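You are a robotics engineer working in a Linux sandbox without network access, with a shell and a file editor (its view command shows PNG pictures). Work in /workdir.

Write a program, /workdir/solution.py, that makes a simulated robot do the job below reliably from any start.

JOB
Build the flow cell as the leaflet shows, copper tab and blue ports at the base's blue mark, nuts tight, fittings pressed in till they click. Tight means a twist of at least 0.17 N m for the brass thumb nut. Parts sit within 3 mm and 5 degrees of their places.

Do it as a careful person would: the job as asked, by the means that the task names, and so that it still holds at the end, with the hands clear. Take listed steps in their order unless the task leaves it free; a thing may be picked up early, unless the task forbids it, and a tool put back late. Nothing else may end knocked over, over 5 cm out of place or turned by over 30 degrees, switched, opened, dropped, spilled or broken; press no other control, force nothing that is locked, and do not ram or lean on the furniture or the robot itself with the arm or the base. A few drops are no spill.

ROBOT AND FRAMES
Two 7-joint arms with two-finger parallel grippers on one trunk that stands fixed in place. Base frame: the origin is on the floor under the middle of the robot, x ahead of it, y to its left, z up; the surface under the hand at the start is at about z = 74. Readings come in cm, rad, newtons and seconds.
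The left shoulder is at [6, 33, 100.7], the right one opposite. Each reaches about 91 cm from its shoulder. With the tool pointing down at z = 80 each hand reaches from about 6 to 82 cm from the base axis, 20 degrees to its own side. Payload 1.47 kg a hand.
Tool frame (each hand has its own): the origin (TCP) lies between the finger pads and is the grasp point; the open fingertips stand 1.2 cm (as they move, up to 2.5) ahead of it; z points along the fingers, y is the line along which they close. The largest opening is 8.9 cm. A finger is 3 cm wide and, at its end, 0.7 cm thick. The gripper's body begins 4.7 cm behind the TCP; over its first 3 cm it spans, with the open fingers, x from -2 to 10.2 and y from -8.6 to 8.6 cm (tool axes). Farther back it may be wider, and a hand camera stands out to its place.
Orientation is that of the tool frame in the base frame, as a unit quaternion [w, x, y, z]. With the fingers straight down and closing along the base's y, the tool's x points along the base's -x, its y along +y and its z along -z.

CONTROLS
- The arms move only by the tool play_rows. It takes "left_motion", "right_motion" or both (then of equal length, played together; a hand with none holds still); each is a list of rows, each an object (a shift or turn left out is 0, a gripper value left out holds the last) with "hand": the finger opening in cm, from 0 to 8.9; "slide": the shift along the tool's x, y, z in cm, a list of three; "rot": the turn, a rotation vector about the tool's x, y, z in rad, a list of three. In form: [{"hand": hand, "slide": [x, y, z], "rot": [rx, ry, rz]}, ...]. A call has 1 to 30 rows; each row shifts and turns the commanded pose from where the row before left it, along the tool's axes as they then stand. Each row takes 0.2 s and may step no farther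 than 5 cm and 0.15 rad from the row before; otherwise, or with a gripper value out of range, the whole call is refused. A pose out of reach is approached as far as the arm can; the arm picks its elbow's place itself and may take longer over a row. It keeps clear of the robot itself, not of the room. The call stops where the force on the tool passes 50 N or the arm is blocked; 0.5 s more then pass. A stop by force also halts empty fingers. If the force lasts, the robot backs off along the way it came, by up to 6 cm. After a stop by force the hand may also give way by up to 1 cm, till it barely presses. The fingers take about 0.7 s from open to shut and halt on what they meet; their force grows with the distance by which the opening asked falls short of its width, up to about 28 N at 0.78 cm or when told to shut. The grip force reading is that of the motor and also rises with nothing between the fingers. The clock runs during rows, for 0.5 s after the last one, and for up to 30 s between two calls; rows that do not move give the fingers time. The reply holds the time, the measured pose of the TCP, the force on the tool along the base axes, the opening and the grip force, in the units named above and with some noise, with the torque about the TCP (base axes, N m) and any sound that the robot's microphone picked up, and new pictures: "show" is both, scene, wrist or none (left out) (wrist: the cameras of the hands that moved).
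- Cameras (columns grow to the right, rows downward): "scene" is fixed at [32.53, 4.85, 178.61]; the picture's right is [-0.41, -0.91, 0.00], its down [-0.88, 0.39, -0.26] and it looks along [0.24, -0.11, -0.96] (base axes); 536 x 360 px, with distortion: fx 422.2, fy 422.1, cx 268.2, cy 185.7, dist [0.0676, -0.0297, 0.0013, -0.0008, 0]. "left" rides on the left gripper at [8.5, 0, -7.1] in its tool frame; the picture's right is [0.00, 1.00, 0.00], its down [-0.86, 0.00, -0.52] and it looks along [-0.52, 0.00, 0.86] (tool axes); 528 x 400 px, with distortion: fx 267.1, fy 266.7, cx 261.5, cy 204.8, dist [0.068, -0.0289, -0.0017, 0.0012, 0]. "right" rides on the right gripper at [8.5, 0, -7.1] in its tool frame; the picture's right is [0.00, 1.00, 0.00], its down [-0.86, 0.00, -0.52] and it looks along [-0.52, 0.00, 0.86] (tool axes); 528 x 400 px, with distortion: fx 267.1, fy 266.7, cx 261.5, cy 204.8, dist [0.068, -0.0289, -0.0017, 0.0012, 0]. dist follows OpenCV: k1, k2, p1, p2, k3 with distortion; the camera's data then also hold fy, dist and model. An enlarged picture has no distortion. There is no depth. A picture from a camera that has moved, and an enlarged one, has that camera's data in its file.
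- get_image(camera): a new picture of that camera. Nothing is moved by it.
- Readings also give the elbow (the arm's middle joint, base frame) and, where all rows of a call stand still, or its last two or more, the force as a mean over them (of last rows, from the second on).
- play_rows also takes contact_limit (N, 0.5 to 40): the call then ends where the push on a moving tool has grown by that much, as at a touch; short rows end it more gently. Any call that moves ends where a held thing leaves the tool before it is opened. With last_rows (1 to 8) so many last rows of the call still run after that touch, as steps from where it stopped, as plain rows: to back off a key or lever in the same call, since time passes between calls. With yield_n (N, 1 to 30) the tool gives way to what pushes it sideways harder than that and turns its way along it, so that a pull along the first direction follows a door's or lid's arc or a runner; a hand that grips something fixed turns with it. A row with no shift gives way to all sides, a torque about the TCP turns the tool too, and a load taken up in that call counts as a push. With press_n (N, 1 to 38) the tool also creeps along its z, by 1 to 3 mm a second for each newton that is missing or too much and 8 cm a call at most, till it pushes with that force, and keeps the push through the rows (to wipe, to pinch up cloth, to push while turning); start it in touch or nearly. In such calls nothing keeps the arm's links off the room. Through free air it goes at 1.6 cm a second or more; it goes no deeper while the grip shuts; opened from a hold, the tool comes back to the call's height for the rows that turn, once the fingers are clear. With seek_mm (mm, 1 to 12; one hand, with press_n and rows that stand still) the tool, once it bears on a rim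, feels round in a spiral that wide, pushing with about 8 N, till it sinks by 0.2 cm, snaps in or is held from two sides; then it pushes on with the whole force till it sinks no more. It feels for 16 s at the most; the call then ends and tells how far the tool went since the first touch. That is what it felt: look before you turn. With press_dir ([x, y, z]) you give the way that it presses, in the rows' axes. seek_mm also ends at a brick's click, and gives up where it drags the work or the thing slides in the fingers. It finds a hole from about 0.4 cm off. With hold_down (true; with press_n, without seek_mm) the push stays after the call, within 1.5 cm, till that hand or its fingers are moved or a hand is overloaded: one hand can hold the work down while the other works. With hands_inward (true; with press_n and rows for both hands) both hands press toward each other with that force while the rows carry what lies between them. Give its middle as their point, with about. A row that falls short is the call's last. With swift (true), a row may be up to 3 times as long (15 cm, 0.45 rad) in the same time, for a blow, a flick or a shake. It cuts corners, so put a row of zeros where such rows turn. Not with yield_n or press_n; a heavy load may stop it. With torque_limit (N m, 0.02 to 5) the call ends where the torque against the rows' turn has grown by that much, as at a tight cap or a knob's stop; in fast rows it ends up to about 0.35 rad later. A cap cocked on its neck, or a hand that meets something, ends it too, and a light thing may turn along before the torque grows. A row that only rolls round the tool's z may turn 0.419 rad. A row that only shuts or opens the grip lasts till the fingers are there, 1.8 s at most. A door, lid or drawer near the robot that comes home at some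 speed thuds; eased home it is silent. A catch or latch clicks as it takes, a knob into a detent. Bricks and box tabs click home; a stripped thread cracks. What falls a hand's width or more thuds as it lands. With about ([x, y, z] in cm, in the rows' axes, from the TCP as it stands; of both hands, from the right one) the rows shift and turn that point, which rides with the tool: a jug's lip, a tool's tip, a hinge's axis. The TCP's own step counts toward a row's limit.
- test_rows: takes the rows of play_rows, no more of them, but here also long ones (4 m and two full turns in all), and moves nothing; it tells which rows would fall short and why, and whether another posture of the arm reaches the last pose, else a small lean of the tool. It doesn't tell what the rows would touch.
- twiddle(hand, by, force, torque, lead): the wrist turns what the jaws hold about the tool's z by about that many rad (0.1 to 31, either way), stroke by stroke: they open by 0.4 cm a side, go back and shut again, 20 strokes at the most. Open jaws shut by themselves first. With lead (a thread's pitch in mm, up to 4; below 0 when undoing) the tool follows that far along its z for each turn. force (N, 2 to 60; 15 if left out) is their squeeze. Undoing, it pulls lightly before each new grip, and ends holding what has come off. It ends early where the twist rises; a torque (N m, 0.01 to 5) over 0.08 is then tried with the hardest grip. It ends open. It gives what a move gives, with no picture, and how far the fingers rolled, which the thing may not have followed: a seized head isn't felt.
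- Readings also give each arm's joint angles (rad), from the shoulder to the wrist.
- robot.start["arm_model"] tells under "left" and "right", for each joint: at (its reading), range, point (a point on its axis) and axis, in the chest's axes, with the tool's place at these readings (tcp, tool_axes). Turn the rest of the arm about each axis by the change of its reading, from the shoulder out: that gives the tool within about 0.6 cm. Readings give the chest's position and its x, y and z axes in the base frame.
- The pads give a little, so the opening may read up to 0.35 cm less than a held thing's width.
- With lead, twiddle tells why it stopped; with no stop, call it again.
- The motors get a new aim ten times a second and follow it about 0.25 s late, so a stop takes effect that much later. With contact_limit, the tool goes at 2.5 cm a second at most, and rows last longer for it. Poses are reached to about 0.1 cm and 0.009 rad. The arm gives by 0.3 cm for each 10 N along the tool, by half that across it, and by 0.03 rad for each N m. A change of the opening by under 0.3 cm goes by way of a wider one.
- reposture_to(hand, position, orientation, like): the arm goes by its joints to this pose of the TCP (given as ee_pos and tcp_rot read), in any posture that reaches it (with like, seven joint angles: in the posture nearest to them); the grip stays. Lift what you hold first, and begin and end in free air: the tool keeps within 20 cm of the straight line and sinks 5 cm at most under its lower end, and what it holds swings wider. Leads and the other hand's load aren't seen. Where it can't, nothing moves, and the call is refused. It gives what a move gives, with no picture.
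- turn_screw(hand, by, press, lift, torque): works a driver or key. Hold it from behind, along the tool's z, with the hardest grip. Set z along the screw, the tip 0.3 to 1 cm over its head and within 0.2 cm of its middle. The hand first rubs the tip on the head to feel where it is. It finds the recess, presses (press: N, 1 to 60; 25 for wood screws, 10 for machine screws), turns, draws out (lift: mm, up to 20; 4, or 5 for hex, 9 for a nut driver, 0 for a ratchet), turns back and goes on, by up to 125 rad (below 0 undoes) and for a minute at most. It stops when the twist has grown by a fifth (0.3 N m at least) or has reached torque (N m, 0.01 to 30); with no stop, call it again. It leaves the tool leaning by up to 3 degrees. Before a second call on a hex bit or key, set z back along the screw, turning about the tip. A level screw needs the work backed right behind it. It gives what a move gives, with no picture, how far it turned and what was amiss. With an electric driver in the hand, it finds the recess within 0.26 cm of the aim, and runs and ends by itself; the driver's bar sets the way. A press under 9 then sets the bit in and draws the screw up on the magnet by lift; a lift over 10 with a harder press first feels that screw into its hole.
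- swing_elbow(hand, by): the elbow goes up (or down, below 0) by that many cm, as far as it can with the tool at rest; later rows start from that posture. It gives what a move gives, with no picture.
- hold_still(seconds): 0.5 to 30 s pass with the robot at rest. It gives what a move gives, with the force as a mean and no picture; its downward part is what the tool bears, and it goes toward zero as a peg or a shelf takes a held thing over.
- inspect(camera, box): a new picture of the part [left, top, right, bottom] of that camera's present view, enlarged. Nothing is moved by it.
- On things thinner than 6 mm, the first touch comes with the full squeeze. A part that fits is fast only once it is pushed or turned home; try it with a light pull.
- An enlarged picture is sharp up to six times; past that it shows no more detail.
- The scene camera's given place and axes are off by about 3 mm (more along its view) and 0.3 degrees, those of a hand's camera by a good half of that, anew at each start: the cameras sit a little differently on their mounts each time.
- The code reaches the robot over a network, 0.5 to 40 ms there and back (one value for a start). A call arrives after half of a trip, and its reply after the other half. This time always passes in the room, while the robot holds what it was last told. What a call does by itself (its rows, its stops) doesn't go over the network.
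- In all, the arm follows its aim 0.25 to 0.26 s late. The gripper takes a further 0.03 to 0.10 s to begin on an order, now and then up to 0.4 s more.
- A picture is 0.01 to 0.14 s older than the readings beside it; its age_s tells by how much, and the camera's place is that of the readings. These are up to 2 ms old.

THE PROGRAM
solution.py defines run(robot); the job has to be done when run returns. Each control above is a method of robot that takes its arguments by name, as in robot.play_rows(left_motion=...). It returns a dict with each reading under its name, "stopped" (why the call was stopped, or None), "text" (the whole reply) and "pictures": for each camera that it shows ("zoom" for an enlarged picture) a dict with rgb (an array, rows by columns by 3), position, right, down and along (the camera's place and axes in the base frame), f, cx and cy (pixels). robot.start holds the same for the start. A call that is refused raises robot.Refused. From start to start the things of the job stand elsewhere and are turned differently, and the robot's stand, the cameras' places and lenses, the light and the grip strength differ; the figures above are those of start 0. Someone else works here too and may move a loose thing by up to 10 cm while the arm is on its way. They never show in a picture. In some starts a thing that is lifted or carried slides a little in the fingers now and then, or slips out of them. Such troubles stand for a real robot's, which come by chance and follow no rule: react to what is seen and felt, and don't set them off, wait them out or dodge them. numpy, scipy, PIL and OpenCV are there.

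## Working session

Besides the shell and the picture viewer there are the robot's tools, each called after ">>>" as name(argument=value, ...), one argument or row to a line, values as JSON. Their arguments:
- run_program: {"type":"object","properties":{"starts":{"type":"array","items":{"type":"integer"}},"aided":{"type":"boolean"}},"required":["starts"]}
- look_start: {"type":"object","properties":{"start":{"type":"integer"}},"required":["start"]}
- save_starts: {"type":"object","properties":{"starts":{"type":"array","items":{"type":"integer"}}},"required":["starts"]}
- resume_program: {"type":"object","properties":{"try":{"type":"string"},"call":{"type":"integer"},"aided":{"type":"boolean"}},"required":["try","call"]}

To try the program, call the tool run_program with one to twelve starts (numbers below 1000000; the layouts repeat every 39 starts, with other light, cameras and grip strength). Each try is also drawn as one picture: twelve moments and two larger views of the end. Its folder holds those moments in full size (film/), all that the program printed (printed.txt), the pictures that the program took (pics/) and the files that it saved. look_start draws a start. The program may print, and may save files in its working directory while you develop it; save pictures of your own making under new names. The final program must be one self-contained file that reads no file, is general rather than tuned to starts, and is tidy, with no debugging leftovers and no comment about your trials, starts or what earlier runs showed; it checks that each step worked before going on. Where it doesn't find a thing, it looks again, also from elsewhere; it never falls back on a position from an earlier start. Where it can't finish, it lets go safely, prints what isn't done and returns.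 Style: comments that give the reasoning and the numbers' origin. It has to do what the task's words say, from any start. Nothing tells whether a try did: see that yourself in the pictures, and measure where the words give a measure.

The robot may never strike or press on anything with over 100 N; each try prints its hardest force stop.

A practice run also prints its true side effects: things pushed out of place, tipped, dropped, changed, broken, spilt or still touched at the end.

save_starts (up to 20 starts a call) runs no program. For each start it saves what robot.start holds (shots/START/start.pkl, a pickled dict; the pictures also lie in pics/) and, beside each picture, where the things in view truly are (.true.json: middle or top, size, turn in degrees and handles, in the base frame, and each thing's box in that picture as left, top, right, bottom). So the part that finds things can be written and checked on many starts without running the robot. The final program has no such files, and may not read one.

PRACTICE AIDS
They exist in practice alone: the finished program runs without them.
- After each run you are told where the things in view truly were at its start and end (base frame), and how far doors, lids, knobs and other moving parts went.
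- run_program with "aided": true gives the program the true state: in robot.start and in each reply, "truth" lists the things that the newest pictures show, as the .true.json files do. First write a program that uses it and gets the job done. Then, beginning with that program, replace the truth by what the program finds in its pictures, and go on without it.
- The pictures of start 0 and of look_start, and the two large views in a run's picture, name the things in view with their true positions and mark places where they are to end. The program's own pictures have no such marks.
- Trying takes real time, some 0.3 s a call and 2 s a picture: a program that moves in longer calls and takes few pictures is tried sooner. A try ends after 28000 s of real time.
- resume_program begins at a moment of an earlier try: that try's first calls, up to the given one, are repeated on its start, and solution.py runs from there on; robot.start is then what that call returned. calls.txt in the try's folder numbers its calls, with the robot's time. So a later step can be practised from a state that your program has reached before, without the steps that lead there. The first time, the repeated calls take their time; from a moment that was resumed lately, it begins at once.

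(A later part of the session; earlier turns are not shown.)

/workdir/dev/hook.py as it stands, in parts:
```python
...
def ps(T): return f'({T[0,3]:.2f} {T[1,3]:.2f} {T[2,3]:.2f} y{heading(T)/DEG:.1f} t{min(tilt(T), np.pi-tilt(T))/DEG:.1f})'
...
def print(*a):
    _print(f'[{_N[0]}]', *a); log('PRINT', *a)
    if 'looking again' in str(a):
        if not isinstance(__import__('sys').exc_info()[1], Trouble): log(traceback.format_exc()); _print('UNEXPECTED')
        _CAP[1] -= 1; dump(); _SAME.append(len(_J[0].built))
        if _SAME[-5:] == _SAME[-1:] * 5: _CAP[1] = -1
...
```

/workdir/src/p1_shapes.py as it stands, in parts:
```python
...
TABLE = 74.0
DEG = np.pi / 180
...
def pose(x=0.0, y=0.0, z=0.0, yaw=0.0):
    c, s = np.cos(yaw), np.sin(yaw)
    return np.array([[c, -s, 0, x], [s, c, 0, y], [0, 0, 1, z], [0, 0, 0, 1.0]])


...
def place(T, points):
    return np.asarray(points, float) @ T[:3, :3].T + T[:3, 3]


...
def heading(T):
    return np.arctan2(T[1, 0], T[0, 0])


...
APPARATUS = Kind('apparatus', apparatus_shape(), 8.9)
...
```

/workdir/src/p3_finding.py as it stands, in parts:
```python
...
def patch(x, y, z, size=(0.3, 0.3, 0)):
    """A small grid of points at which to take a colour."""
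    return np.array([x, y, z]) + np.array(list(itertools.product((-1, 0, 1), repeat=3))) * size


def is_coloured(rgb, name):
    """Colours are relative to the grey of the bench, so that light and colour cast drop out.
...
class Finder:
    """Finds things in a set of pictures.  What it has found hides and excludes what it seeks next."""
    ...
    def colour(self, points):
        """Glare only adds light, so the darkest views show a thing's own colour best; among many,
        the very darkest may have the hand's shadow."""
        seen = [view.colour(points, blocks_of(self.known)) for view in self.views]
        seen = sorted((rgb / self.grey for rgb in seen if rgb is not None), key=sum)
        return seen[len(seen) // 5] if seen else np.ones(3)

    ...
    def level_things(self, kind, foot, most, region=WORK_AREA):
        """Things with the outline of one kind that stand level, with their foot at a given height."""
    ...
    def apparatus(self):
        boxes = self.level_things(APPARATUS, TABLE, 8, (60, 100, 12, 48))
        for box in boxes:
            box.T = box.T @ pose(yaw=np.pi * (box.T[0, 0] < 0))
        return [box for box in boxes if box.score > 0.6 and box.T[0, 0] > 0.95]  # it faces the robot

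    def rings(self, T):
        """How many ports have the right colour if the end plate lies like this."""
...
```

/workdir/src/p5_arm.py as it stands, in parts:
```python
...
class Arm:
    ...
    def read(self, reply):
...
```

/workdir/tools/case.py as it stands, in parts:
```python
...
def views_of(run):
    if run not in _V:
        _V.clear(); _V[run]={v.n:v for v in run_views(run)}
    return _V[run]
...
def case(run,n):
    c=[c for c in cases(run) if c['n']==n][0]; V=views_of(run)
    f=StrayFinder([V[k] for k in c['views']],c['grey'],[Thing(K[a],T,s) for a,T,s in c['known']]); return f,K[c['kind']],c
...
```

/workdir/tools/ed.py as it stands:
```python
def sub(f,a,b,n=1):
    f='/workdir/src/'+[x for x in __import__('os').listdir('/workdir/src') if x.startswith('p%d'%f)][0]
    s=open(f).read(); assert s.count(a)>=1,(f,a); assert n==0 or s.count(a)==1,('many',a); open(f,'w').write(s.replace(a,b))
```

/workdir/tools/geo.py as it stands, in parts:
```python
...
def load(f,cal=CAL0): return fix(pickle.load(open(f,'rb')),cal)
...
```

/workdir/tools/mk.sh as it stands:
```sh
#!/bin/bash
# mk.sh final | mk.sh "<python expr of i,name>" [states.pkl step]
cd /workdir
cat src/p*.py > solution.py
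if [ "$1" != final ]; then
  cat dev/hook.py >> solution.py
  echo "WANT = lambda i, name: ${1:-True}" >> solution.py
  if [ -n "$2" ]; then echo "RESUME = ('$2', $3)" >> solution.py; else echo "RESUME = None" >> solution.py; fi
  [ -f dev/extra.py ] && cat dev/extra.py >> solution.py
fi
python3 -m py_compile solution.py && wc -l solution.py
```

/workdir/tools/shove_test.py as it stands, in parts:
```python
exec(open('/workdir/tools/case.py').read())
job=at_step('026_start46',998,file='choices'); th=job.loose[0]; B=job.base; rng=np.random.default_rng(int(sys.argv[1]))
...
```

```bash
cd /workdir && cat src/p8_job.py; cat dev/hook.py dev/head.py dev/inject.py dev/extra.py
```

```text
# ---------------------------------------------------------------------------------------------
# The leaflet's steps
# ---------------------------------------------------------------------------------------------

HOVER = 84.2   # a part's foot, when it is measured over the cell: clear of rods and fittings
PITCH = 0.1    # of the M6 rods' thread
TORQUE = 0.22  # N m; 0.17 is asked for, and the wrist reads torques to about 0.03
FIRM = 0.7     # the fingers roll by up to 0.55 rad on a nut that does not turn
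# Offsets in the tool's axes at which a hole is tried; one takes a part within about 0.07 cm.
SPOTS = [(0, 0), (-0.1, 0), (0.1, 0), (-0.05, 0.09), (-0.05, -0.09), (0.05, 0.09), (0.05, -0.09), (-0.2, 0), (0.2, 0)]
# How far a nut turns from the start of its thread until it meets the end plate.
ALL_THE_WAY = (NUT_START - CELL_TOP) / PITCH * 2 * np.pi


class Job(Bench):
    def __init__(self, robot):
        super().__init__(robot)
        self.turned, self.tight = {}, False  # how far each nut has been turned; whether all are tight
        self.doubted = None                  # the kind of part that last seemed to sit wrong in the fingers

    def draw_base_near(self):
        """Nuts are turned with the fingers straight down.  If a rod stands too far out for that,
        the base is drawn nearer, as little as will do."""
        arm, planner = self.right, Planner(self.things())
        goal = nearer_place(self.base, arm, [*self.room.values(), *self.slots], self.loose)
        top = max([3.0] + [part.T[2, 3] + part.kind.height for part in self.built.values()])
        handle = self.part(LID) if LID in self.built else Thing(PIN_PAIR, self.base @ pose(z=top, yaw=np.pi / 2))
        opening = opening_for(handle.kind.width) + 0.3
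        grasp = min(usual_grasps(handle, FETCH), key=lambda g: g.cost + planner.rate(arm, g.T, opening)[0])
        hold = inverse(grasp.T) @ self.base
        self.come_over(arm, grasp.T, opening)
        arm.grip(opening)
        self.measure_cell(self.look_at(arm, self.cell()[0]))
        self.come_down(arm, self.base @ inverse(hold))
        arm.pinch(grasp.width, handle.kind.name)
        arm.slide(goal @ inverse(hold), pace=0.2, give=25)
        self.base = pose(*(arm.T @ hold)[:2, 3], TABLE, heading(arm.T @ hold))
        arm.release()
        self.measure_cell(self.look_at(arm, self.cell()[0]), level_spread(0.4, 0.08))  # pins slip along the pads

    # ----- putting a part in -----

    def aim(self, spot):
        """Holds the load over its spot in the cell, measures both in one picture, and returns the
        tool pose that seats it."""
        arm, kind = self.right, self.right.load.kind
        spot = inverse(self.base) @ self.carry_over(arm, kind.alike(self.base @ spot))
        arm.slide(at_height(self.base @ spot, HOVER) @ inverse(arm.load.T))
        views = self.look_at(arm, self.cell()[0], arm.held())
        self.measure_cell(views)
        # The felt does not show against the black gasket.  It is left to the touch, and so is a
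        # part that has been taken anew on a picture's word.
        if kind not in (FELT, self.doubted):
            self.doubted = kind
            if self.measure_load(views, arm) and kind in SMALL:
                raise Trouble(f'the {kind.name} has slid in the fingers')
        self.doubted = None
        put = self.base @ spot @ inverse(arm.load.T)
        if kind in FITTINGS.values():  # the ports are in the end plate, wherever its play has left it
            lid = self.part(LID)
            put = self.measure(views, lid, level_spread(0.07, 0.01)).T @ inverse(lid.T) @ put
        if hand_gap(put, opening_for(arm.span, letting_go=True), blocks_of(self.things())) < GRAZE:
            raise Trouble(f'the {kind.name} cannot be put in as it is held')
        return put

    def poise(self, T):
        """Goes exactly to a pose just over the first touch, and tells whether the way was free."""
        arm = self.right
        arm.slide(at_height(T, max(arm.T[2, 3], T[2, 3])), pace=0.3)
        if arm.T[2, 3] > T[2, 3] + 0.2 and arm.slide(T, pace=0.5, guard=5):
            return False
        for _ in range(2):
            if apart(arm.T, T) > 0.06:
                arm.slide(T)
        return True

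    def lower(self, put, entry):
        """Lowers a flat part until it bears, slowly from where it may first touch (entry: how far
        over its seat that is).  The tapers of pins and rods take up what is left of the error, if
        the arm gives way.  Returns how far short of the seat it came to rest."""
        arm = self.right
        if self.poise(raised(put, entry + 0.3)) and not arm.sink(put[2, 3] + entry - 0.7, 0.1):
            arm.sink(put[2, 3] - 0.35, 0.2)
        return arm.T[2, 3] - put[2, 3]

    def feel_in(self, put, entry):
        """A nut or fitting keels over in the fingers if it is pushed on a rim with some 7 N.  So
        the mouth is felt for with 3 N, spot by spot, before it is pushed on; tells whether it was found."""
        arm = self.right
        for dx, dy in SPOTS:
            T = raised(put, entry) @ pose(dx, dy)
            if not self.poise(raised(T, 0.25)):
                break
            if not arm.sink(T[2, 3] - 0.4, 0.07, guard=3) or arm.T[2, 3] < T[2, 3] - 0.35:
                arm.sink(put[2, 3] - 0.35, 0.15)
                return True
        return False

    def settle(self, put):
        """A part that has stopped on a taper goes on once the arm has given way."""
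        arm = self.right
        for _ in range(3):
            before = arm.T[2, 3]
            arm.sink(put[2, 3] - 0.35, 0.1)
            if arm.T[2, 3] > before - 0.08:
                break
        return arm.T[2, 3] - put[2, 3]

    def build_in(self, index, seat):
        """Takes a part and brings it to its spot in the cell; seat does the last centimetres
        and tells whether that worked."""
        arm, (kind, spot) = self.right, PARTS[index]
        self.take(kind, kind.alike(self.base @ spot))
        for attempt in range(4):
            if seat(self.aim(spot), attempt):
                self.built[index] = Thing(kind, spot)
                arm.release()
                return
            arm.slide(raised(arm.T, 1), pace=0.3)
            arm.rise(TRAVEL - 3)
        raise Trouble(f'the {kind.name} does not go into its place')

    def check_part(self, index):
        """Looks whether a part has stayed in its place."""
        views = self.look_at(self.right, self.cell()[0], self.part(index))
        self.measure_cell(views)
        if self.measure(views, self.part(index), [0.06, 0.06, 0.2, 0, 0, 0.01]).score < 0.3:
            raise Trouble(f'the {self.built.pop(index).kind.name} is not in its place')

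    # ----- the stack -----

    def stack(self, index):
        arm, (kind, foot) = self.right, LAYERS[index]
        entry = {FELT: 0.7, END_PLATE: ROD_TOP - foot}.get(kind, PIN_TOP - foot)

        def seat(put, attempt):
            # Fingertips that reach round a thin plate come to rest on the layer below it.
            allowed = 0.15 + overhang(raised(put, -foot), kind.width)
            if self.lower(put, entry) > allowed and self.settle(put) > allowed and attempt:
                arm.press(6, seek_mm=2)
                arm.sink(put[2, 3] - 0.35, 0.2)
            return -0.25 < arm.T[2, 3] - put[2, 3] < allowed

        for thing, T in itertools.product(self.loose, kind.alike(self.base @ pose(z=foot))):
            if thing.kind is kind and np.abs(difference(T, thing.T) * [1, 1, 1, 3, 3, 3]).max() < 0.18:
                self.loose.remove(thing)  # it has slipped from the fingers right into its place
                self.built[index] = Thing(kind, pose(z=foot))
                return
        self.build_in(index, seat)
        self.check_part(index)

    # ----- the nuts -----

    def turn_nut(self, index, by):
        """Turns a nut by that much at most, and tells whether it got tight."""
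        arm, planner, nut, opening = self.right, Planner(self.things()), self.part(index), 3.6
        grasp = min(usual_grasps(nut, [0]), key=lambda g: planner.rate(arm, g.T, opening, GRAZE)[0])
        self.come_over(arm, grasp.T, opening)
        arm.grip(opening)
        self.measure_cell(self.look_at(arm, self.cell()[0], nut))
        self.come_down(arm, self.part(index).T @ inverse(grasp.hold))
        nut = self.built.pop(index)  # it counts as there again once the fingers have felt it
        arm.pinch(NUT.width, NUT.name)
        self.built[index] = nut
        arm.call('twiddle', hand='right', by=float(by), lead=10 * PITCH, torque=TORQUE)
        self.turned[index] += float(re.search(r'rolled: (\S+)', arm.text)[1])
        nut.T = at_height(nut.T, max(CELL_TOP, NUT_START - self.turned[index] / (2 * np.pi) * PITCH))
        stalled = re.search(r'too hard.* about (\S+) N m', arm.text)
        tight = 'torque asked' in arm.text or bool(stalled) and float(stalled[1]) >= 0.2
        arm.span = 0.0  # twiddle ends open
        arm.slide(raised(arm.T, 2.5), pace=0.5)
        arm.rise()
        if tight and self.turned[index] < ALL_THE_WAY - 2 * np.pi:
            raise Trouble('a nut turns hard before it is down')
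        if self.turned[index] > ALL_THE_WAY + 8 * np.pi:
            del self.built[index]
            raise Trouble('a nut spins without taking the thread')
        return tight

    def turn_left(self, index):
        """The rods stand outside the stack, so a nut that pressed before the others are on would
        tip the end plate up over their threads.  Each is first run down to 0.13 cm over it."""
        return ALL_THE_WAY - 0.13 / PITCH * 2 * np.pi - self.turned[index]

    def screw_on(self, index):
        def seat(put, attempt):
            if self.feel_in(put, ROD_TOP - NUT_START) and self.right.T[2, 3] > put[2, 3] + 0.12:
                self.settle(put)
            return abs(self.right.T[2, 3] - put[2, 3]) < 0.25

        if index not in self.built:
            self.turned[index], self.tight = 0.0, False
            self.build_in(index, seat)
        self.turn_nut(index, self.turn_left(index))

    def tighten(self):
        """Tightens crosswise.  Each nut relieves the others, so it goes round until none yields."""
        firm = 0
        for index in itertools.islice(itertools.cycle(NUTS), 24):
            before = self.turned[index]
            tight = self.turn_nut(index, 31)
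            firm = 0 if not tight else firm + 1 if self.turned[index] - before < FIRM else 1
            if firm == len(NUTS):
                self.tight = True
                return
        raise Trouble('the nuts do not get tight')

    # ----- the fittings -----

    def press_in(self, index):
        arm = self.right

        def seat(put, attempt):
            def latched():
                return arm.sounds[before:][-1:] in (['snap'], ['click'])

            before = len(arm.sounds)
            for force in (6, 10, 16) if self.feel_in(put, BODY[0]) else ():
                if not latched():
                    arm.press(force)
            return latched()

        self.build_in(index, seat)
        self.check_part(index)

    def press_home(self):
        """A fitting that is knocked pops out of its catch, by too little to be seen; so after a pop
        each one is pressed down with the shut fingertips."""
        arm, heard = self.right, len(self.right.sounds)
        for index in PLUGS:
            def over(turn):
                return self.part(index).T @ pose(z=PARTS[index][0].height + finger_tip(0) + 0.8) @ tool(turn)

            planner = Planner(self.things())
            turn = min(np.arange(8) * 45 * DEG, key=lambda turn: planner.rate(arm, over(turn), 0.0)[0])
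            self.come_over(arm, over(turn), 0.0)
            self.measure_cell(self.look_at(arm, self.cell()[0]))
            arm.grip(0.0)
            self.come_down(arm, over(turn))
            if not arm.sink(over(turn)[2, 3] - 1.3, 0.1, guard=4, give=10):
                raise Trouble(f'a {self.built.pop(index).kind.name} is not in its port')
            arm.press(16)
            arm.rise()
        del arm.sounds[:heard]

    # ----- the whole -----

    def to_do(self):
        """The steps that are left, in the leaflet's order."""
        if self.base is not None and not self.tight and rod_reach(self.base, self.right) > UPRIGHT_REACH + 0.6:
            yield 'bring the base within reach', self.draw_base_near
        for index, (kind, _) in enumerate(PARTS):
            if index == PLUGS[0] and not self.tight:
                yield 'tighten the nuts', self.tighten
            if index not in self.built or index in NUTS and self.turn_left(index) > 3:
                action = self.screw_on if index in NUTS else self.press_in if index in PLUGS else self.stack
                yield f'part {index + 1} ({kind.name})', functools.partial(action, index)
        if 'pop' in self.right.sounds:
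            yield 'press the fittings home', self.press_home

    def work(self):
        """After a mishap it gets clear, looks at everything anew and goes on from there, until one
        step has taken ten tries."""
        tries, name, in_doubt = collections.Counter(), 'survey', True
        while any(self.to_do()) and tries[name] < 10:
            try:
                if in_doubt:
                    self.get_clear()
                    self.survey()
                name, action = next(self.to_do())
                action()
                in_doubt = False
            except Exception as trouble:  # whatever it is, the hands must not stay in the work
                print(f'{trouble}; looking again')
                in_doubt = True
            tries[name] += 1


def run(robot):
    job = Job(robot)
    job.work()
    try:
        job.get_clear()
        job.park(job.right)
    except Trouble as trouble:
        print(trouble)
    left = [name for name, _ in job.to_do()]
    print('Not done: ' + '; '.join(left) if left else 'The cell is built.')


# ======================= development only =======================
import pickle, time, traceback
np.set_printoptions(precision=2, suppress=True, linewidth=200)
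_LOG = open('log.txt', 'w', buffering=1); _N = [0]; _PICS = []; _J = []; _T = [0.0]; _TRUTH = [None]; _CAP = [2700, 9]
_print = print; _SAME = []
def log(*a): _print(f'[{_N[0]} {_T[0]:.0f}s]', *a, file=_LOG)
def ps(T): return f'({T[0,3]:.2f} {T[1,3]:.2f} {T[2,3]:.2f} y{heading(T)/DEG:.1f} t{min(tilt(T), np.pi-tilt(T))/DEG:.1f})'
class Spy:
    def __init__(s, robot): s.r = robot; s.start = robot.start; s.Refused = robot.Refused
    def __getattr__(s, name):
        def f(**k):
            if _T[0] > _CAP[0] or _CAP[1] < 0: raise KeyboardInterrupt('dev cap')
            try: r = getattr(s.r, name)(**k)
            except s.r.Refused as e: log('   REFUSED', name, str(e)[:80], np.round(k.get('position', 0), 1), np.round(k.get('like', 0), 2), getattr(_J[0], k.get('hand', 'right')).angles); raise
            _N[0] += 1; _T[0] = r.get('t', _T[0])
            if r.get('truth'): _TRUTH[0] = r['truth']
            extra = [l[:150] for l in r['text'].split('\n') if not l.startswith(('t:', 'left_', 'right_', 'chest')) and 'allow a turn' not in l]
            h = k.get('hand') or k.get('camera') or ('left' if 'left_motion' in k else 'right')
            if name == 'inspect':
                p = dict(r['pictures']['zoom']); a = getattr(_J[0], h); p['rgb'] = cv2.imencode('.png', p['rgb'])[1]
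                _PICS.append(dict(p, n=_N[0], T=a.T, width=a.opening, mount=a.mount, truth=r.get('truth'), hand=h))
            else:
                o = {a: b for a, b in k.items() if a in ('contact_limit', 'press_n', 'seek_mm')}
                log('   ', name[:4], h[0], len(k.get(h + '_motion', [])), o or '', r[h + '_ee_pos'], 'w', r[h + '_width'], 'F', r[h + '_wrist_force'], 'q3 %.1f q7 %.1f' % tuple(np.array(r[h + '_joint angles'])[[2, 6]]), *extra)
            return r
        return f
def wrapm(cls, name, after):
    old = getattr(cls, name)
    def new(self, *a, **k):
        t = time.process_time()
        try: r = old(self, *a, **k)
        except Trouble as e: raise
        after(self, r, time.process_time() - t, *a, **k); return r
    setattr(cls, name, new)
def true_of(kind, T):
    key = {'gasket': 'gasket', 'flow frame': 'frame', 'thumb nut': 'nut', 'felt pad': 'felt', 'copper cathode': 'copper', 'titanium anode': 'anode'}.get(kind.name, kind.name)
    c = place(T, (0, 0, kind.height / 2)); L = [t for t in _TRUTH[0] or [] if all(w in t['name'] for w in key.split())]
    t = min(L, key=lambda t: np.linalg.norm(c - t['centre']), default=None)
    return t and f"truth d {np.array(t['centre']) - c} yaw {t.get('yaw')} tilt {t.get('tilt')}"
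wrapm(Job, 'measure', lambda s, r, dt, f, t, sp, axes=None: log('  measure', t.kind.name, ps(r.T), 'd', difference(t.T, r.T) * [1, 1, 1, 57, 57, 57], 'score %.2f' % r.score))
wrapm(Job, 'choose', lambda s, r, dt, k, tg: log('CHOOSE', k.name, ps(r[0].T), 'fallen' * bool(r[0].fallen), r[1].name, ps(r[2].T), 'w%.1f' % r[2].width, 'odd' * bool(r[2].margin < 0), 'via ' + ps(r[3][0]) if r[3] else 'direct', 'cpu %.1f' % dt))
wrapm(Job, 'lower', lambda s, r, dt, put, e: log('  LOWER short %.2f' % r, 'off', difference(put, s.right.T)[:2]))
wrapm(Job, 'feel_in', lambda s, r, dt, put, e: log('  FEEL', r, s.right.load and s.right.load.kind.name, 'off', difference(put, s.right.T)[:3]))
wrapm(Job, 'study_base', lambda s, r, dt, v: log('BASE', ps(s.base), 'mount', difference(np.eye(4), s.right.mount) * [1, 1, 1, 1e3, 1e3, 1e3]))
wrapm(Job, 'find_parts', lambda s, r, dt, v: log('SURVEY cpu %.0f' % dt, *['\n      %s %s %.2f' % (t.kind.name, ps(t.T), t.score) for t in [*s.room.values(), *r]]))
wrapm(Job, 'settle', lambda s, r, dt, put: log('  SETTLE short %.2f' % r, 'off', difference(put, s.right.T)[:2]))
wrapm(Job, 'set_down', lambda s, r, dt, *a, **k: log('  SETDOWN', ps(r.T), 'fallen' * bool(r.fallen)))
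_CASES = []
def _stray(s, r, dt, kind, point, reach, guesses=()):
    log('STRAY', kind.name, point, reach, len(s.views), 'cpu %.0f' % dt, r and (ps(r.T) + ' T%.0f' % (tilt(r.T) / DEG), '%.2f' % r.score, true_of(kind, r.T)))
    _CASES.append(dict(n=_N[0], kind=kind.name, point=point, reach=reach, guesses=list(guesses), views=[v.n for v in s.views], known=[(t.kind.name, t.T.copy(), t.score) for t in s.known], grey=s.grey, found=r and r.T.copy()))
    pickle.dump(_CASES, open('cases.pkl', 'wb'))
wrapm(StrayFinder, 'stray', _stray)
wrapm(Arm, 'picture', lambda s, r, dt, box: setattr(r, 'n', _N[0]))
def print(*a):
    _print(f'[{_N[0]}]', *a); log('PRINT', *a)
    if 'looking again' in str(a):
        if not isinstance(__import__('sys').exc_info()[1], Trouble): log(traceback.format_exc()); _print('UNEXPECTED')
        _CAP[1] -= 1; dump(); _SAME.append(len(_J[0].built))
        if _SAME[-5:] == _SAME[-1:] * 5: _CAP[1] = -1
def dump():
    pickle.dump(_PICS, open('pics.pkl', 'wb'))
def state(job):
    f = lambda L: [(t.kind.name, t.T.copy(), t.score, t.fallen) for t in L]
    return dict(n=_N[0], room=f(job.room.values()), slots=f(job.slots), loose=f(job.loose), built=f(job.built.values()), keys=list(job.built), turned=dict(job.turned), tight=job.tight, base=job.base, grey=job.grey, mount=job.right.mount, chains=(job.right.chain.__dict__, job.left.chain.__dict__))
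def restore(job, st):
    K = {k.name: k for k in (BASE, END_PLATE, HOLDER, LEAFLET, NUT, FELT, WALL, SLOT, APPARATUS, *PLATES, *FITTINGS.values())}
    def f(L):
        out = [Thing(K[x[0]], x[1], x[2]) for x in L]
        for t, x in zip(out, L): t.fallen = len(x) > 3 and x[3]
        return out
    job.room = {t.kind: t for t in f(st['room'])}; job.slots = f(st['slots']); job.loose = f(st['loose']); job.built = dict(zip(st.get('keys', range(30)), f(st['built'])))
    job.base, job.grey, job.right.mount, job.surveys = st['base'], st['grey'], st['mount'], 1
    job.turned = st.get('turned', {i: 38.0 for i in job.built}); job.tight = st.get('tight', len(job.built) > 15)
_to_do = Job.to_do; _STATES = {}; _CHOICES = {}
def number(name):
    if name.startswith('part'): i = int(name.split()[1]); return i + (i > 15)
    return {'b': 0, 't': 16, 'p': 21}[name[0]]
def to_do(job):
    for name, action in _to_do(job):
        i = number(name)
        if not WANT(i, name): continue
        def act(i=i, name=name, action=action):
            _STATES.setdefault(i, state(job)); pickle.dump(_STATES, open('states.pkl', 'wb')); log('STEP', i, name); action()
        yield name, act
Job.to_do = to_do
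_choose = Job.choose
def choose(job, kind, targets):
    _CHOICES[_N[0]] = dict(state(job), kind=kind.name, targets=targets); pickle.dump(_CHOICES, open('choices.pkl', 'wb'))
    return _choose(job, kind, targets)
Job.choose = choose
_work = Job.work
def work(job):
    _J[:] = [job]
    if RESUME:
        st = pickle.load(open(RESUME[0], 'rb'))[RESUME[1]]; restore(job, st); _N[0] = st['n']
        survey = job.survey
        def first(): job.survey = survey
        job.survey = first
    _work(job)
Job.work = work
_run = run
def run(robot):
    spy = Spy(robot)
    if RESUME:
        chains = list(pickle.load(open(RESUME[0], 'rb'))[RESUME[1]]['chains'])
        Chain.__init__ = lambda s, start, name: s.__dict__.update(chains[name == 'left'])
    t = time.time()
    try: _run(spy)
    except BaseException: _print(traceback.format_exc()[-250:]); log(traceback.format_exc())
    dump(); print('sim %.0f s, real %.0f s, cpu %.0f s' % (_T[0], time.time() - t, time.process_time()))
SEED = 2
def CHANCE(i, kind):
    if i % 3 == 1: return 0.25 if not kind.colour else 0.0
    if i % 3 == 2: return 0.0 if kind in PLATES or kind is FELT else 0.4
    return 0.0
_CAP[:] = [3300, 14]

# ---- practice only: opens the fingers at a random moment of a carry, to exercise the recovery ----
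_IDS = {39.83: 0, 34.72: 1, 39.15: 3, 39.09: 4, 42.54: 5, 46.75: 6, 45.84: 8, 40.2: 9, 41.11: 10, 44.88: 11, 45.21: 12, 44.5: 13, 54.31: 14, 42.76: 15, 42.77: 16, 48.07: 17, 44.65: 18, 41.51: 19}
_INJ = dict(load=None, left=None, rng=None, last=None, id=None)
_call = Arm.call
def call(arm, control, **k):
    I = _INJ
    if I['rng'] is None:
        x, _, z = arm.robot.start['right_ee_pos']; I['id'] = round(x * 100); I['rng'] = np.random.default_rng(SEED * 10000 + I['id']); log('CLASS', I['id'] % 3)
    rng = I['rng']
    if arm.load is not None and arm.load is not I['load']:
        I['load'] = arm.load; key = (arm.load.kind, len(_J[0].built))
        I['left'] = int(rng.integers(1, 7)) if key != I['last'] and rng.random() < CHANCE(I['id'], arm.load.kind) else None
    if arm.load is not None and I['left'] is not None:
        I['left'] -= 1
        if I['left'] < 0 and arm.T[2, 3] > 77.5 and 'press_n' not in k and control != 'twiddle':
            I['left'] = None; I['last'] = (arm.load.kind, len(_J[0].built)); key = arm.name + '_motion'
            if control == 'play_rows':
                rows = [dict(r) for r in k[key][:rng.integers(1, len(k[key]) + 1)]]
            else:
                q = arm.angles + rng.uniform(0.15, 0.85) * (np.array(k['like']) - arm.angles); T = arm.chain.forward(q)[0]; goal = np.array(k['position'])
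                arm.reposture(T, q); d = (goal - arm.T[:3, 3]) * [1, 1, 0]; d = d / max(3, np.linalg.norm(d) / 2.0)
                rows = [{'slide': (d @ arm.T[:3, :3]).tolist()} for _ in range(3)]
            rows[max(0, len(rows) - 3)]['hand'] = arm.span + 0.6
            log('INJECT', arm.load.kind.name, control, arm.T[:3, 3])
            arm.robot.play_rows(**{key: rows + [{}]}); arm.grip(arm.span - 0.8)
            raise Trouble('injected, but still held')
    _call(arm, control, **k)
Arm.call = call
def study_base(job, views):
    _STATES[0] = state(job); pickle.dump(_STATES, open('states.pkl', 'wb')); print(ps(job.room[APPARATUS].T), job.room[APPARATUS].score); raise KeyboardInterrupt
Job.study_base = study_base
```

```bash
cd /workdir && cat tools/case.py; ls runs | grep 027; cat runs/027_start44/printed.txt; ls runs/027_start44; cat tools/pic.py
```

```text
exec(open('/workdir/tools/dry.py').read().split("if __name__")[0])
import resource
_V={}
def views_of(run):
    if run not in _V:
        _V.clear(); _V[run]={v.n:v for v in run_views(run)}
    return _V[run]
def cases(run): return pickle.load(open(f'/workdir/runs/{run}/cases.pkl','rb'))
def case(run,n):
    c=[c for c in cases(run) if c['n']==n][0]; V=views_of(run)
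    f=StrayFinder([V[k] for k in c['views']],c['grey'],[Thing(K[a],T,s) for a,T,s in c['known']]); return f,K[c['kind']],c
def truths(run,c,word):
    V=views_of(run); out={}
    for k in c['views']:
        for t in V[k].truth or []:
            if word in t['name']: out[tuple(np.round(t['centre'],1))]=t
    return list(out.values())
def show(f,things,idx,cols=4,scale=0.6):
    save([draw(f.views[i],[(t.kind.shape,t.T) for t in things],1,blocks_of(f.known)) for i in idx],cols,scale=scale)
def mem(): return resource.getrusage(resource.RUSAGE_SELF).ru_maxrss/1e6
027_start40
027_start41
027_start42
027_start43
027_start44
027_start46
027_start49
027_start51
027_start53
027_start54
027_start55
027_start57
[22] the apparatus was not found; looking again
[42] the apparatus was not found; looking again
[62] (75.92 32.40 74.00 y-0.1 t0.0) 0.6544411492976685
om[APPARATUS].T), job.room[APPARATUS].score); raise KeyboardInterrupt
                                                                                                                                          ^^^^^^^^^^^^^^^^^^^^^^^
KeyboardInterrupt

[62] sim 76 s, real 123 s, cpu 19 s
calls.txt
film
film.png
log.txt
pics
pics.pkl
printed.txt
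solution.py
states.pkl
exec(open('/workdir/tools/off.py').read())
# pic.py cols scale run:n,n,n ...
ims=[]
for a in sys.argv[3:]:
    d,ns=a.split(':'); vs={v.n:v for v in run_views(d)}
    for n in ns.split(','):
        n=min(vs,key=lambda k:abs(k-int(n))); im=vs[n].raw.copy(); cv2.putText(im,f'{d[4:]} {n}',(4,18),0,0.6,(255,255,0),2); ims.append(im)
save(ims,int(sys.argv[1]),scale=float(sys.argv[2]))
```

```bash
cd /workdir && cat > /tmp/ap.py <<'E'
exec(open('/workdir/tools/case.py').read())
import glob
for run in sorted(glob.glob('/workdir/runs/027_*')):
    run=run.split('/')[-1]
    P=pickle.load(open(f'/workdir/runs/{run}/pics.pkl','rb')); grey=pickle.load(open(f'/workdir/runs/{run}/states.pkl','rb'))[0]['grey']
    V=views_of(run); L=[V[p['n']] for p in P if p['hand']=='left']
    for i in range(0,len(L),3):
        f=Finder(L[i:i+3],grey)
        boxes=f.level_things(APPARATUS,TABLE,8,(60,100,12,48))
        out=[]
        for b in sorted(boxes,key=lambda b:-b.score):
            b.T=b.T@pose(yaw=np.pi*(b.T[0,0]<0))
            c=[f.colour(place(b.T,patch(0.7,y,17))) for y in (1.7,-1.7)]
            out.append(f'{b.T[0,3]:.1f},{b.T[1,3]:.1f},{heading(b.T)/DEG:.0f} s{b.score:.2f} {np.round(c[0],1)}{np.round(c[1],1)}')
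        print(run,i,len(L),' | '.join(out))
E
python3 /tmp/ap.py
```

```text
027_start40 0 3 82.2,41.9,-90 s0.71 [0.9 0.9 0.9][0.7 0.3 0.4] | 80.5,32.4,-0 s0.71 [1.8 0.4 0.9][0.6 0.7 1.4]
027_start41 0 3 76.1,32.3,-0 s0.70 [1.1 1.  1. ][0.5 0.9 1.9] | 77.5,42.8,-90 s0.44 [0.8 0.8 0.9][0.8 0.8 0.8]
027_start42 0 3 75.6,32.3,-0 s0.65 [1.1 0.6 0.9][0.5 0.7 1.5] | 75.6,39.2,0 s0.45 [0.6 0.4 0.4][0.7 0.6 0.6] | 77.4,43.3,90 s0.45 [1.6 1.5 1.4][0.9 0.9 0.9]
027_start43 0 3 76.1,32.3,-0 s0.70 [0.9 0.8 0.8][0.5 0.7 1.5] | 75.8,39.2,0 s0.45 [0.5 0.5 0.5][0.7 0.7 0.6]
027_start44 0 9 75.6,32.5,-0 s0.48 [0.9 0.8 0.8][0.4 0.7 1.6] | 77.4,43.2,89 s0.42 [1.4 1.4 1.4][0.9 0.9 1. ]
027_start44 3 9 76.0,32.3,0 s0.60 [0.7 0.5 0.7][0.4 0.7 1.5] | 65.3,14.3,86 s0.51 [0.4 0.4 0.4][0.4 0.4 0.4] | 77.4,43.2,-90 s0.43 [0.7 0.7 0.8][0.8 0.8 0.8] | 65.7,18.9,86 s0.42 [1. 1. 1.][0.9 0.9 0.9]
027_start44 6 9 75.9,32.4,-0 s0.65 [1.6 0.5 1. ][0.7 0.9 1.1] | 77.3,42.0,-90 s0.63 [0.9 0.9 1. ][0.7 0.4 0.5]
027_start46 0 3 75.5,32.6,-0 s0.64 [1.3 0.8 1.1][0.5 0.8 1.6] | 76.8,43.2,90 s0.49 [1.4 1.4 1.3][0.9 0.9 0.9]
027_start49 0 3 75.5,32.4,-0 s0.70 [0.9 0.6 0.8][0.4 0.6 1.3] | 77.3,43.0,90 s0.42 [0.8 0.7 0.7][0.7 0.7 0.7]
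027_start51 0 3 82.5,32.1,90 s0.70 [0.6 0.6 0.6][0.9 0.9 0.9] | 80.7,22.5,-0 s0.68 [1.8 0.4 0.9][0.5 0.7 1.5] | 80.7,45.0,-1 s0.50 [1.7 1.6 1.5][1.4 1.3 1.2] | 81.2,38.4,0 s0.43 [0.9 0.9 0.9][0.9 0.9 0.9]
027_start53 0 3 75.7,32.5,0 s0.70 [2.  0.4 0.9][0.5 0.7 1.5] | 77.5,43.1,90 s0.52 [0.9 0.8 0.7][1.  0.9 0.9]
027_start54 0 3 80.4,32.3,-0 s0.69 [1.6 0.3 0.8][0.5 0.7 1.3] | 82.2,41.8,90 s0.62 [0.9 0.9 0.8][1. 1. 1.]
027_start55 0 3 76.2,22.4,-0 s0.71 [1.7 0.4 0.8][0.4 0.7 1.4] | 75.8,30.2,0 s0.52 [0.7 0.7 0.7][1.  0.9 0.9] | 75.8,45.0,0 s0.48 [1.4 1.3 1.3][1.2 1.1 1.1] | 64.7,19.4,0 s0.43 [0.9 0.9 0.9][0.9 0.8 0.7]
027_start57 0 3 82.3,37.0,-90 s0.78 [0.9 0.9 0.9][0.8 0.8 0.7] | 80.5,27.4,-0 s0.70 [2.  0.4 1. ][0.5 0.7 1.5] | 80.5,43.4,1 s0.52 [1.6 1.5 1.4][1.4 1.3 1.3]
```

```bash
cd /workdir && cat > /tmp/e.py <<'E'
exec(open('/workdir/tools/ed.py').read())
sub(3,"""            box.T = box.T @ pose(yaw=np.pi * (box.T[0, 0] < 0))
""","""            box.T = box.T @ pose(yaw=np.pi * (box.T[0, 0] < 0))
            # Other boxes in the row score up to 0.55; only the end one bears a bottle with a blue cap.
            box.score += 0.2 * is_coloured(self.colour(place(box.T, patch(0.7, -1.7, 17))), 'blue')
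""")
E
python3 /tmp/e.py; cat dev/head.py dev/inject.py > dev/extra.py; tools/mk.sh True; cat > /tmp/ap.py <<'E'
exec(open('/workdir/tools/case.py').read())
import glob
for run in sorted(glob.glob('/workdir/runs/027_*')):
    run=run.split('/')[-1]
    P=pickle.load(open(f'/workdir/runs/{run}/pics.pkl','rb')); grey=pickle.load(open(f'/workdir/runs/{run}/states.pkl','rb'))[0]['grey']
    V=views_of(run); L=[V[p['n']] for p in P if p['hand']=='left']
    for i in range(0,len(L),3):
        print(run,[(ps(b.T),round(b.score,2)) for b in Finder(L[i:i+3],grey).apparatus()])
E
python3 /tmp/ap.py; cat tools/smoke.py | head -60; grep -n "" runs/026_start46/log.txt | grep -E "PRINT|CHOOSE|STRAY|INJECT" | tail -30
```

```text
2436 solution.py
027_start40 [('(80.46 32.42 74.00 y-0.1 t0.0)', np.float64(0.91))]
027_start41 [('(76.07 32.30 74.00 y-0.1 t0.0)', np.float64(0.9))]
027_start42 [('(75.60 32.30 74.00 y-0.1 t0.0)', np.float64(0.85))]
027_start43 [('(76.11 32.35 74.00 y-0.2 t0.0)', np.float64(0.9))]
027_start44 [('(75.65 32.48 74.00 y-0.1 t0.0)', np.float64(0.68))]
027_start44 [('(76.04 32.31 74.00 y0.2 t0.0)', np.float64(0.8))]
027_start44 [('(75.92 32.40 74.00 y-0.1 t0.0)', np.float64(0.65))]
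027_start46 [('(75.52 32.60 74.00 y-0.1 t0.0)', np.float64(0.84))]
027_start49 [('(75.50 32.42 74.00 y-0.1 t0.0)', np.float64(0.9))]
027_start51 [('(80.66 22.54 74.00 y-0.1 t0.0)', np.float64(0.88))]
027_start53 [('(75.70 32.52 74.00 y0.0 t0.0)', np.float64(0.9))]
027_start54 [('(80.44 32.33 74.00 y-0.0 t0.0)', np.float64(0.89))]
027_start55 [('(76.19 22.35 74.00 y-0.2 t0.0)', np.float64(0.91))]
027_start57 [('(80.48 27.45 74.00 y-0.3 t0.0)', np.float64(0.9))]
# runs the built solution.py against the kinematic mock with recorded pictures; only shows crashes
exec(open('/workdir/tools/mock.py').read().split("def mock(i)")[0])
import runpy,os,shutil
os.makedirs('/tmp/smoke',exist_ok=True); os.chdir('/tmp/smoke')
st=pickle.load(open('/workdir/shots/0/start.pkl','rb')); st.setdefault('stopped',None); st.setdefault('text','')
P=pickle.load(open('/workdir/runs/021_start0/pics.pkl','rb'))
class M(Mock):
    k=0
    def inspect(s,camera,box):
        p=dict(P[s.k]); s.k+=1; p['rgb']=cv2.imdecode(p['rgb'],1)
        if s.k>int(sys.argv[1]): raise KeyboardInterrupt('smoke test ends here')
        return dict(s.out(camera),pictures={'zoom':p})
runpy.run_path('/workdir/solution.py')['run'](M(st))
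791:[637 1548s] CHOOSE thumb nut (65.94 -21.77 74.00 y0.0 t0.0)  right (65.94 -21.77 76.80 y15.0 t0.0) w2.5  direct cpu 2.9
801:[646 1565s] INJECT thumb nut reposture_to [ 60.08 -16.8   90.56]
804:[648 1567s] PRINT the thumb nut is no longer in the right hand; looking again
835:[679 1630s] STRAY thumb nut [ 58.99 -16.53  74.  ] 3 14 cpu 14 ('(59.01 -16.53 74.04 y120.7 t0.6) T1', '0.73', 'truth d [-0.    0.02 -0.04] yaw -160.0 tilt 0')
837:[679 1630s] CHOOSE thumb nut (59.00 -16.52 74.00 y120.7 t0.0) fallen right (59.00 -16.52 76.80 y-74.3 t0.0) w2.5  direct cpu 1.4
881:[714 1795s] CHOOSE thumb nut (68.42 -8.29 74.00 y0.0 t0.0)  right (68.42 -8.29 76.80 y15.0 t0.0) w2.5  direct cpu 2.5
889:[721 1808s] INJECT thumb nut play_rows [68.29 -8.33 77.95]
892:[723 1811s] PRINT the thumb nut is no longer in the right hand; looking again
923:[755 1868s] STRAY thumb nut [ 70.59 -11.02  74.  ] 3 14 cpu 12 ('(70.57 -10.96 75.63 y-59.8 t0.3) T180', '0.78', 'truth d [-0.08  0.06 -0.03] yaw 60.0 tilt 180')
925:[755 1868s] CHOOSE thumb nut (70.57 -10.96 75.63 y-59.8 t0.3) fallen right (70.29 -11.81 76.84 y72.4 t55.0) w2.5 odd via (50.95 -24.00 75.22 y90.0 t90.0) cpu 47.5
949:[780 1944s] STRAY thumb nut [ 53.05 -24.    75.23] 6 4 cpu 4 ('(53.88 -24.28 74.01 y-59.4 t3.2) T3', '0.75', 'truth d [-0.06  0.03 -0.01] yaw -160.0 tilt 0')
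950:[780 1944s] CHOOSE thumb nut (53.86 -24.22 74.00 y-59.4 t0.0) fallen right (53.86 -24.22 76.80 y-44.4 t0.0) w2.5  direct cpu 2.4
1065:[878 2436s] CHOOSE red fitting (71.37 -26.74 74.70 y0.0 t0.0)  right (71.37 -26.74 79.00 y0.0 t0.0) w1.3  direct cpu 1.9
1094:[898 2465s] CHOOSE red fitting (66.25 -43.87 74.00 y0.0 t0.0)  right (66.52 -43.42 78.22 y60.0 t16.0) w1.3  via (64.00 -40.00 74.00 y0.0 t0.0) cpu 3.9
1113:[914 2496s] CHOOSE red fitting (64.00 -40.00 74.00 y0.0 t0.0)  right (64.00 -40.00 78.30 y-30.0 t0.0) w1.3  direct cpu 2.2
1143:[935 2528s] CHOOSE blue fitting (62.24 -32.61 74.00 y0.0 t0.0)  right (62.24 -32.61 78.30 y0.0 t0.0) w1.3  direct cpu 1.5
1159:[946 2544s] INJECT blue fitting play_rows [53.59 -9.23 88.54]
1162:[948 2546s] PRINT the blue fitting is no longer in the right hand; looking again
1189:[979 2596s] STRAY blue fitting [48.27 -9.18 74.64] 3 14 cpu 8 ('(48.29 -9.21 74.67 y138.9 t89.9) T90', '0.59', None)
1191:[979 2596s] CHOOSE blue fitting (70.16 -15.52 74.00 y0.0 t0.0)  right (70.16 -15.52 78.30 y15.0 t0.0) w1.3  direct cpu 14.2
1219:[998 2645s] PRINT there is no room to grasp the blue fitting; looking again
1243:[1027 2705s] STRAY blue fitting [48.27 -9.17 74.64] 3 14 cpu 8 ('(48.30 -9.20 74.72 y23.2 t88.8) T91', '0.59', None)
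1245:[1027 2705s] PRINT there is no room to grasp the blue fitting; looking again
1268:[1055 2769s] STRAY blue fitting [48.28 -9.14 74.64] 3 14 cpu 9 ('(48.30 -9.18 74.70 y38.4 t89.3) T91', '0.62', None)
1270:[1055 2769s] PRINT there is no room to grasp the blue fitting; looking again
1293:[1083 2838s] STRAY blue fitting [48.26 -9.2  74.64] 3 14 cpu 9 ('(48.30 -9.20 74.66 y-121.6 t89.8) T90', '0.61', None)
1295:[1083 2838s] PRINT there is no room to grasp the blue fitting; looking again
1318:[1111 2911s] STRAY blue fitting [48.29 -9.16 74.64] 3 14 cpu 13 ('(48.30 -9.19 74.70 y44.4 t89.7) T90', '0.60', None)
1320:[1111 2911s] PRINT there is no room to grasp the blue fitting; looking again
1366:[1111 2911s] PRINT sim 2911 s, real 4987 s, cpu 848 s
```

```bash
cd /workdir && sed -n 995,1002p runs/026_start46/calls.txt | cut -c1-200; sed -n 1212,1220p runs/026_start46/log.txt | cut -c1-200; python3 -c "
import pickle
c=pickle.load(open('runs/026_start46/choices.pkl','rb')); print(list(c)); s=c[998]; print(s['keys'], s['tight'], [(x[0],x[1][:3,3].round(1),x[3]) for x in s['loose']])"; echo "_CAP[:] = [9000, 6]" > dev/extra.py; tools/mk.sh True /workdir/runs/026_start46/choices.pkl 998; cat tools/shove_test.py
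```

```text
995 2642.5 s play_rows
996 2644.3 s play_rows
997 2645.2 s play_rows
998 2645.2 s inspect
999 2660.4 s play_rows
1000 2662.4 s reposture_to
1001 2662.4 s inspect
1002 2664.6 s reposture_to
[995 2642s]     play r 1  [53.41, -9.34, 84.34] w 1.76 F [-0.3, 0.2, 0.1] q3 0.0 q7 -0.4
[996 2644s]     play r 6  [53.41, -9.35, 87.38] w 1.76 F [0.4, 1.4, -1.2] q3 0.0 q7 -0.4
[997 2645s]     play r 2  [53.43, -9.29, 90.05] w 1.76 F [-0.7, 0.6, 0.3] q3 0.0 q7 -0.4
[998 2645s]   measure end plate (53.19 -11.33 79.63 y-144.3 t0.0) d [ 0.01 -0.03  0.    0.    0.   -0.14] score 0.69
[998 2645s]   measure base (53.22 -11.35 74.00 y-144.2 t0.0) d [-0.01  0.03  0.    0.    0.    0.08] score 0.69
[998 2645s]   measure blue fitting (53.48 -9.26 80.15 y-144.2 t0.0) d [ 0.02 -0.04  0.02  0.    0.    0.  ] score 0.73
[998 2645s] STEP 20 part 19 (blue fitting)
[998 2645s] PRINT there is no room to grasp the blue fitting; looking again
[999 2660s]     play r 1  [53.45, -9.29, 90.0] w 8.86 F [-0.5, -0.4, 0.1] q3 0.0 q7 -0.4
[27, 46, 65, 81, 102, 123, 142, 159, 178, 195, 214, 254, 279, 298, 315, 337, 354, 373, 420, 458, 512, 547, 601, 637, 679, 714, 755, 780, 878, 898, 914, 935, 979, 998, 1027, 1055, 1083, 1111]
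[0, 1, 2, 3, 4, 5, 6, 7, 8, 9, 10, 14, 11, 12, 13, 15, 16, 17] True [('blue fitting', array([48.3, -9.2, 74.7]), True)]
2402 solution.py
exec(open('/workdir/tools/case.py').read())
job=at_step('026_start46',998,file='choices'); th=job.loose[0]; B=job.base; rng=np.random.default_rng(int(sys.argv[1]))
def test(name,T):
    th.T=T; t=time.time(); pl=Planner(job.things(but=th)); p=pl.shove(th,job.right); t1=time.time()-t
    txt='None' if p is None else 'start %s in %s shift %s tilt %.0f'%(place(inverse(B),place(p[0],UP*2.45)).round(1),((p[1]-p[0])[:3,3]@B[:3,:3]*2).round(1)[:2],((p[2]-p[1])[:3,3]@B[:3,:3]).round(1)[:2],180-tilt(p[0])/DEG)
    t=time.time(); way=pl.detour(th,th.kind.alike(B@PARTS[-1][1]),job.slots,[job.right,job.left])
    print(name,place(inverse(B),th.middle()).round(1),(th.T[:3,2]@B[:3,:3]).round(1),txt,'%.0fs'%t1,'| grasp',bool(way),'%.0fs'%(time.time()-t),flush=True)
def rand(floor,xs,ys):
    pl=Planner(job.things(but=th))
    while True:
        T=B@lying(th.kind,rng.uniform(*xs),rng.choice([-1,1])*rng.uniform(*ys),floor+0.05,rng.uniform(0,6.3))
        P=box_points(th.kind.shape.blocks_at(T),0.3); g=distances(P+0.3*UP,pl.blocks).min()
        if -0.02<g<(0.25 if floor<3 else 9): return T
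if sys.argv[1]=='0': test('real',th.T)
for i in range(3): test('side',rand(0,(-6,6),(4.8,5.6)))
for i in range(2): test('end',rand(0,(6.5,7.3),(0,4)))
for i in range(2): test('ledge',rand(1.6,(-3,3),(3.1,4.0)))
for i in range(3): test('lid',rand(CELL_TOP,(-5.5,5.5),(0,2.4)))
```

>>> resume_program(
  try="026_start46",
  call=998,
  aided=true,
)

```text
start 46: the program ran to its end; ended at 2740 s after 146 calls; force stops 0; side effects: none; picture: runs/028_start46/film.png
truly, at the start (base frame, cm): cell base middle [53.3, -11.2, 78.2], turned -144.0 degrees; copper cathode middle [45.7, 17.7, 75.6], turned -179.0 degrees; black gasket middle [47.1, 9.7, 75.6], turned -179.0 degrees; white flow frame middle [68.0, 2.2, 75.9], turned 1.0 degrees; black gasket middle [57.6, 2.0, 75.6], turned 1.0 degrees; orange membrane middle [57.5, 10.0, 75.6], turned 1.0 degrees; black gasket middle [67.8, 10.2, 75.6], turned 1.0 degrees; white flow frame middle [47.2, 1.7, 75.9], turned -179.0 degrees; black gasket middle [57.3, 18.0, 75.6], turned 1.0 degrees; titanium anode middle [68.9, 18.2, 75.6], turned 1.0 degrees; carbon felt pad middle [39.5, -40.7, 74.5], turned 100.0 degrees; cell end plate middle [44.7, -28.4, 74.7], turned 136.0 degrees; brass thumb nut middle [68.4, -8.3, 74.8], turned 11.0 degrees; brass thumb nut middle [65.9, -21.7, 74.8], turned -164.0 degrees; brass thumb nut middle [64.3, -39.6, 74.8], turned 93.0 degrees; brass thumb nut middle [55.6, -40.6, 74.8], turned -74.0 degrees
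truly, at the end (base frame, cm): cell base middle [53.3, -11.2, 78.2], turned -144.0 degrees; copper cathode middle [54.2, -10.5, 76.1], turned 37.0 degrees; black gasket middle [53.3, -11.2, 76.4], turned -144.0 degrees; white flow frame middle [65.9, -3.1, 74.7], turned 1.0 degrees; black gasket middle [53.3, -11.1, 77.5], turned 36.0 degrees; orange membrane middle [53.3, -11.1, 77.8], turned 36.0 degrees; black gasket middle [54.2, -12.7, 80.8], turned -141.0 degrees; white flow frame middle [53.3, -11.2, 77.0], turned -144.0 degrees; black gasket middle [54.1, -11.8, 80.6], turned 39.0 degrees; titanium anode middle [68.8, 18.2, 75.6], turned 1.0 degrees; cell end plate middle [53.2, -11.3, 81.7], turned -144.0 degrees; brass thumb nut middle [68.4, -8.0, 74.8], turned 6.0 degrees; brass thumb nut middle [58.8, -13.6, 75.1], turned -144.0 degrees; brass thumb nut middle [51.4, -16.3, 83.1], turned 85.0 degrees; brass thumb nut middle [55.1, -6.8, 83.3], turned -106.0 degrees; blue hose fitting middle [60.0, -20.0, 75.8], turned -15.0 degrees
[1004] there was no room to grasp the blue fitting; looking again
[1073] the base is not where it was; looking again
[1103] the base is not where it was; looking again
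[1123] the base is not where it was; looking again
[1143] the base is not where it was; looking again
~~~~~~~~~~~~~~~~~~~~~~~^^^^^^^^^^^^^
  File "solution.py", line 2300, in f
    if _T[0] > _CAP[0] or _CAP[1] < 0: raise KeyboardInterrupt('dev cap')
                                       ^^^^^^^^^^^^^^^^^^^^^^^^^^^^^^^^^^
KeyboardInterrupt: dev cap

[1143] sim 2740 s, real 420 s, cpu 112 s
```

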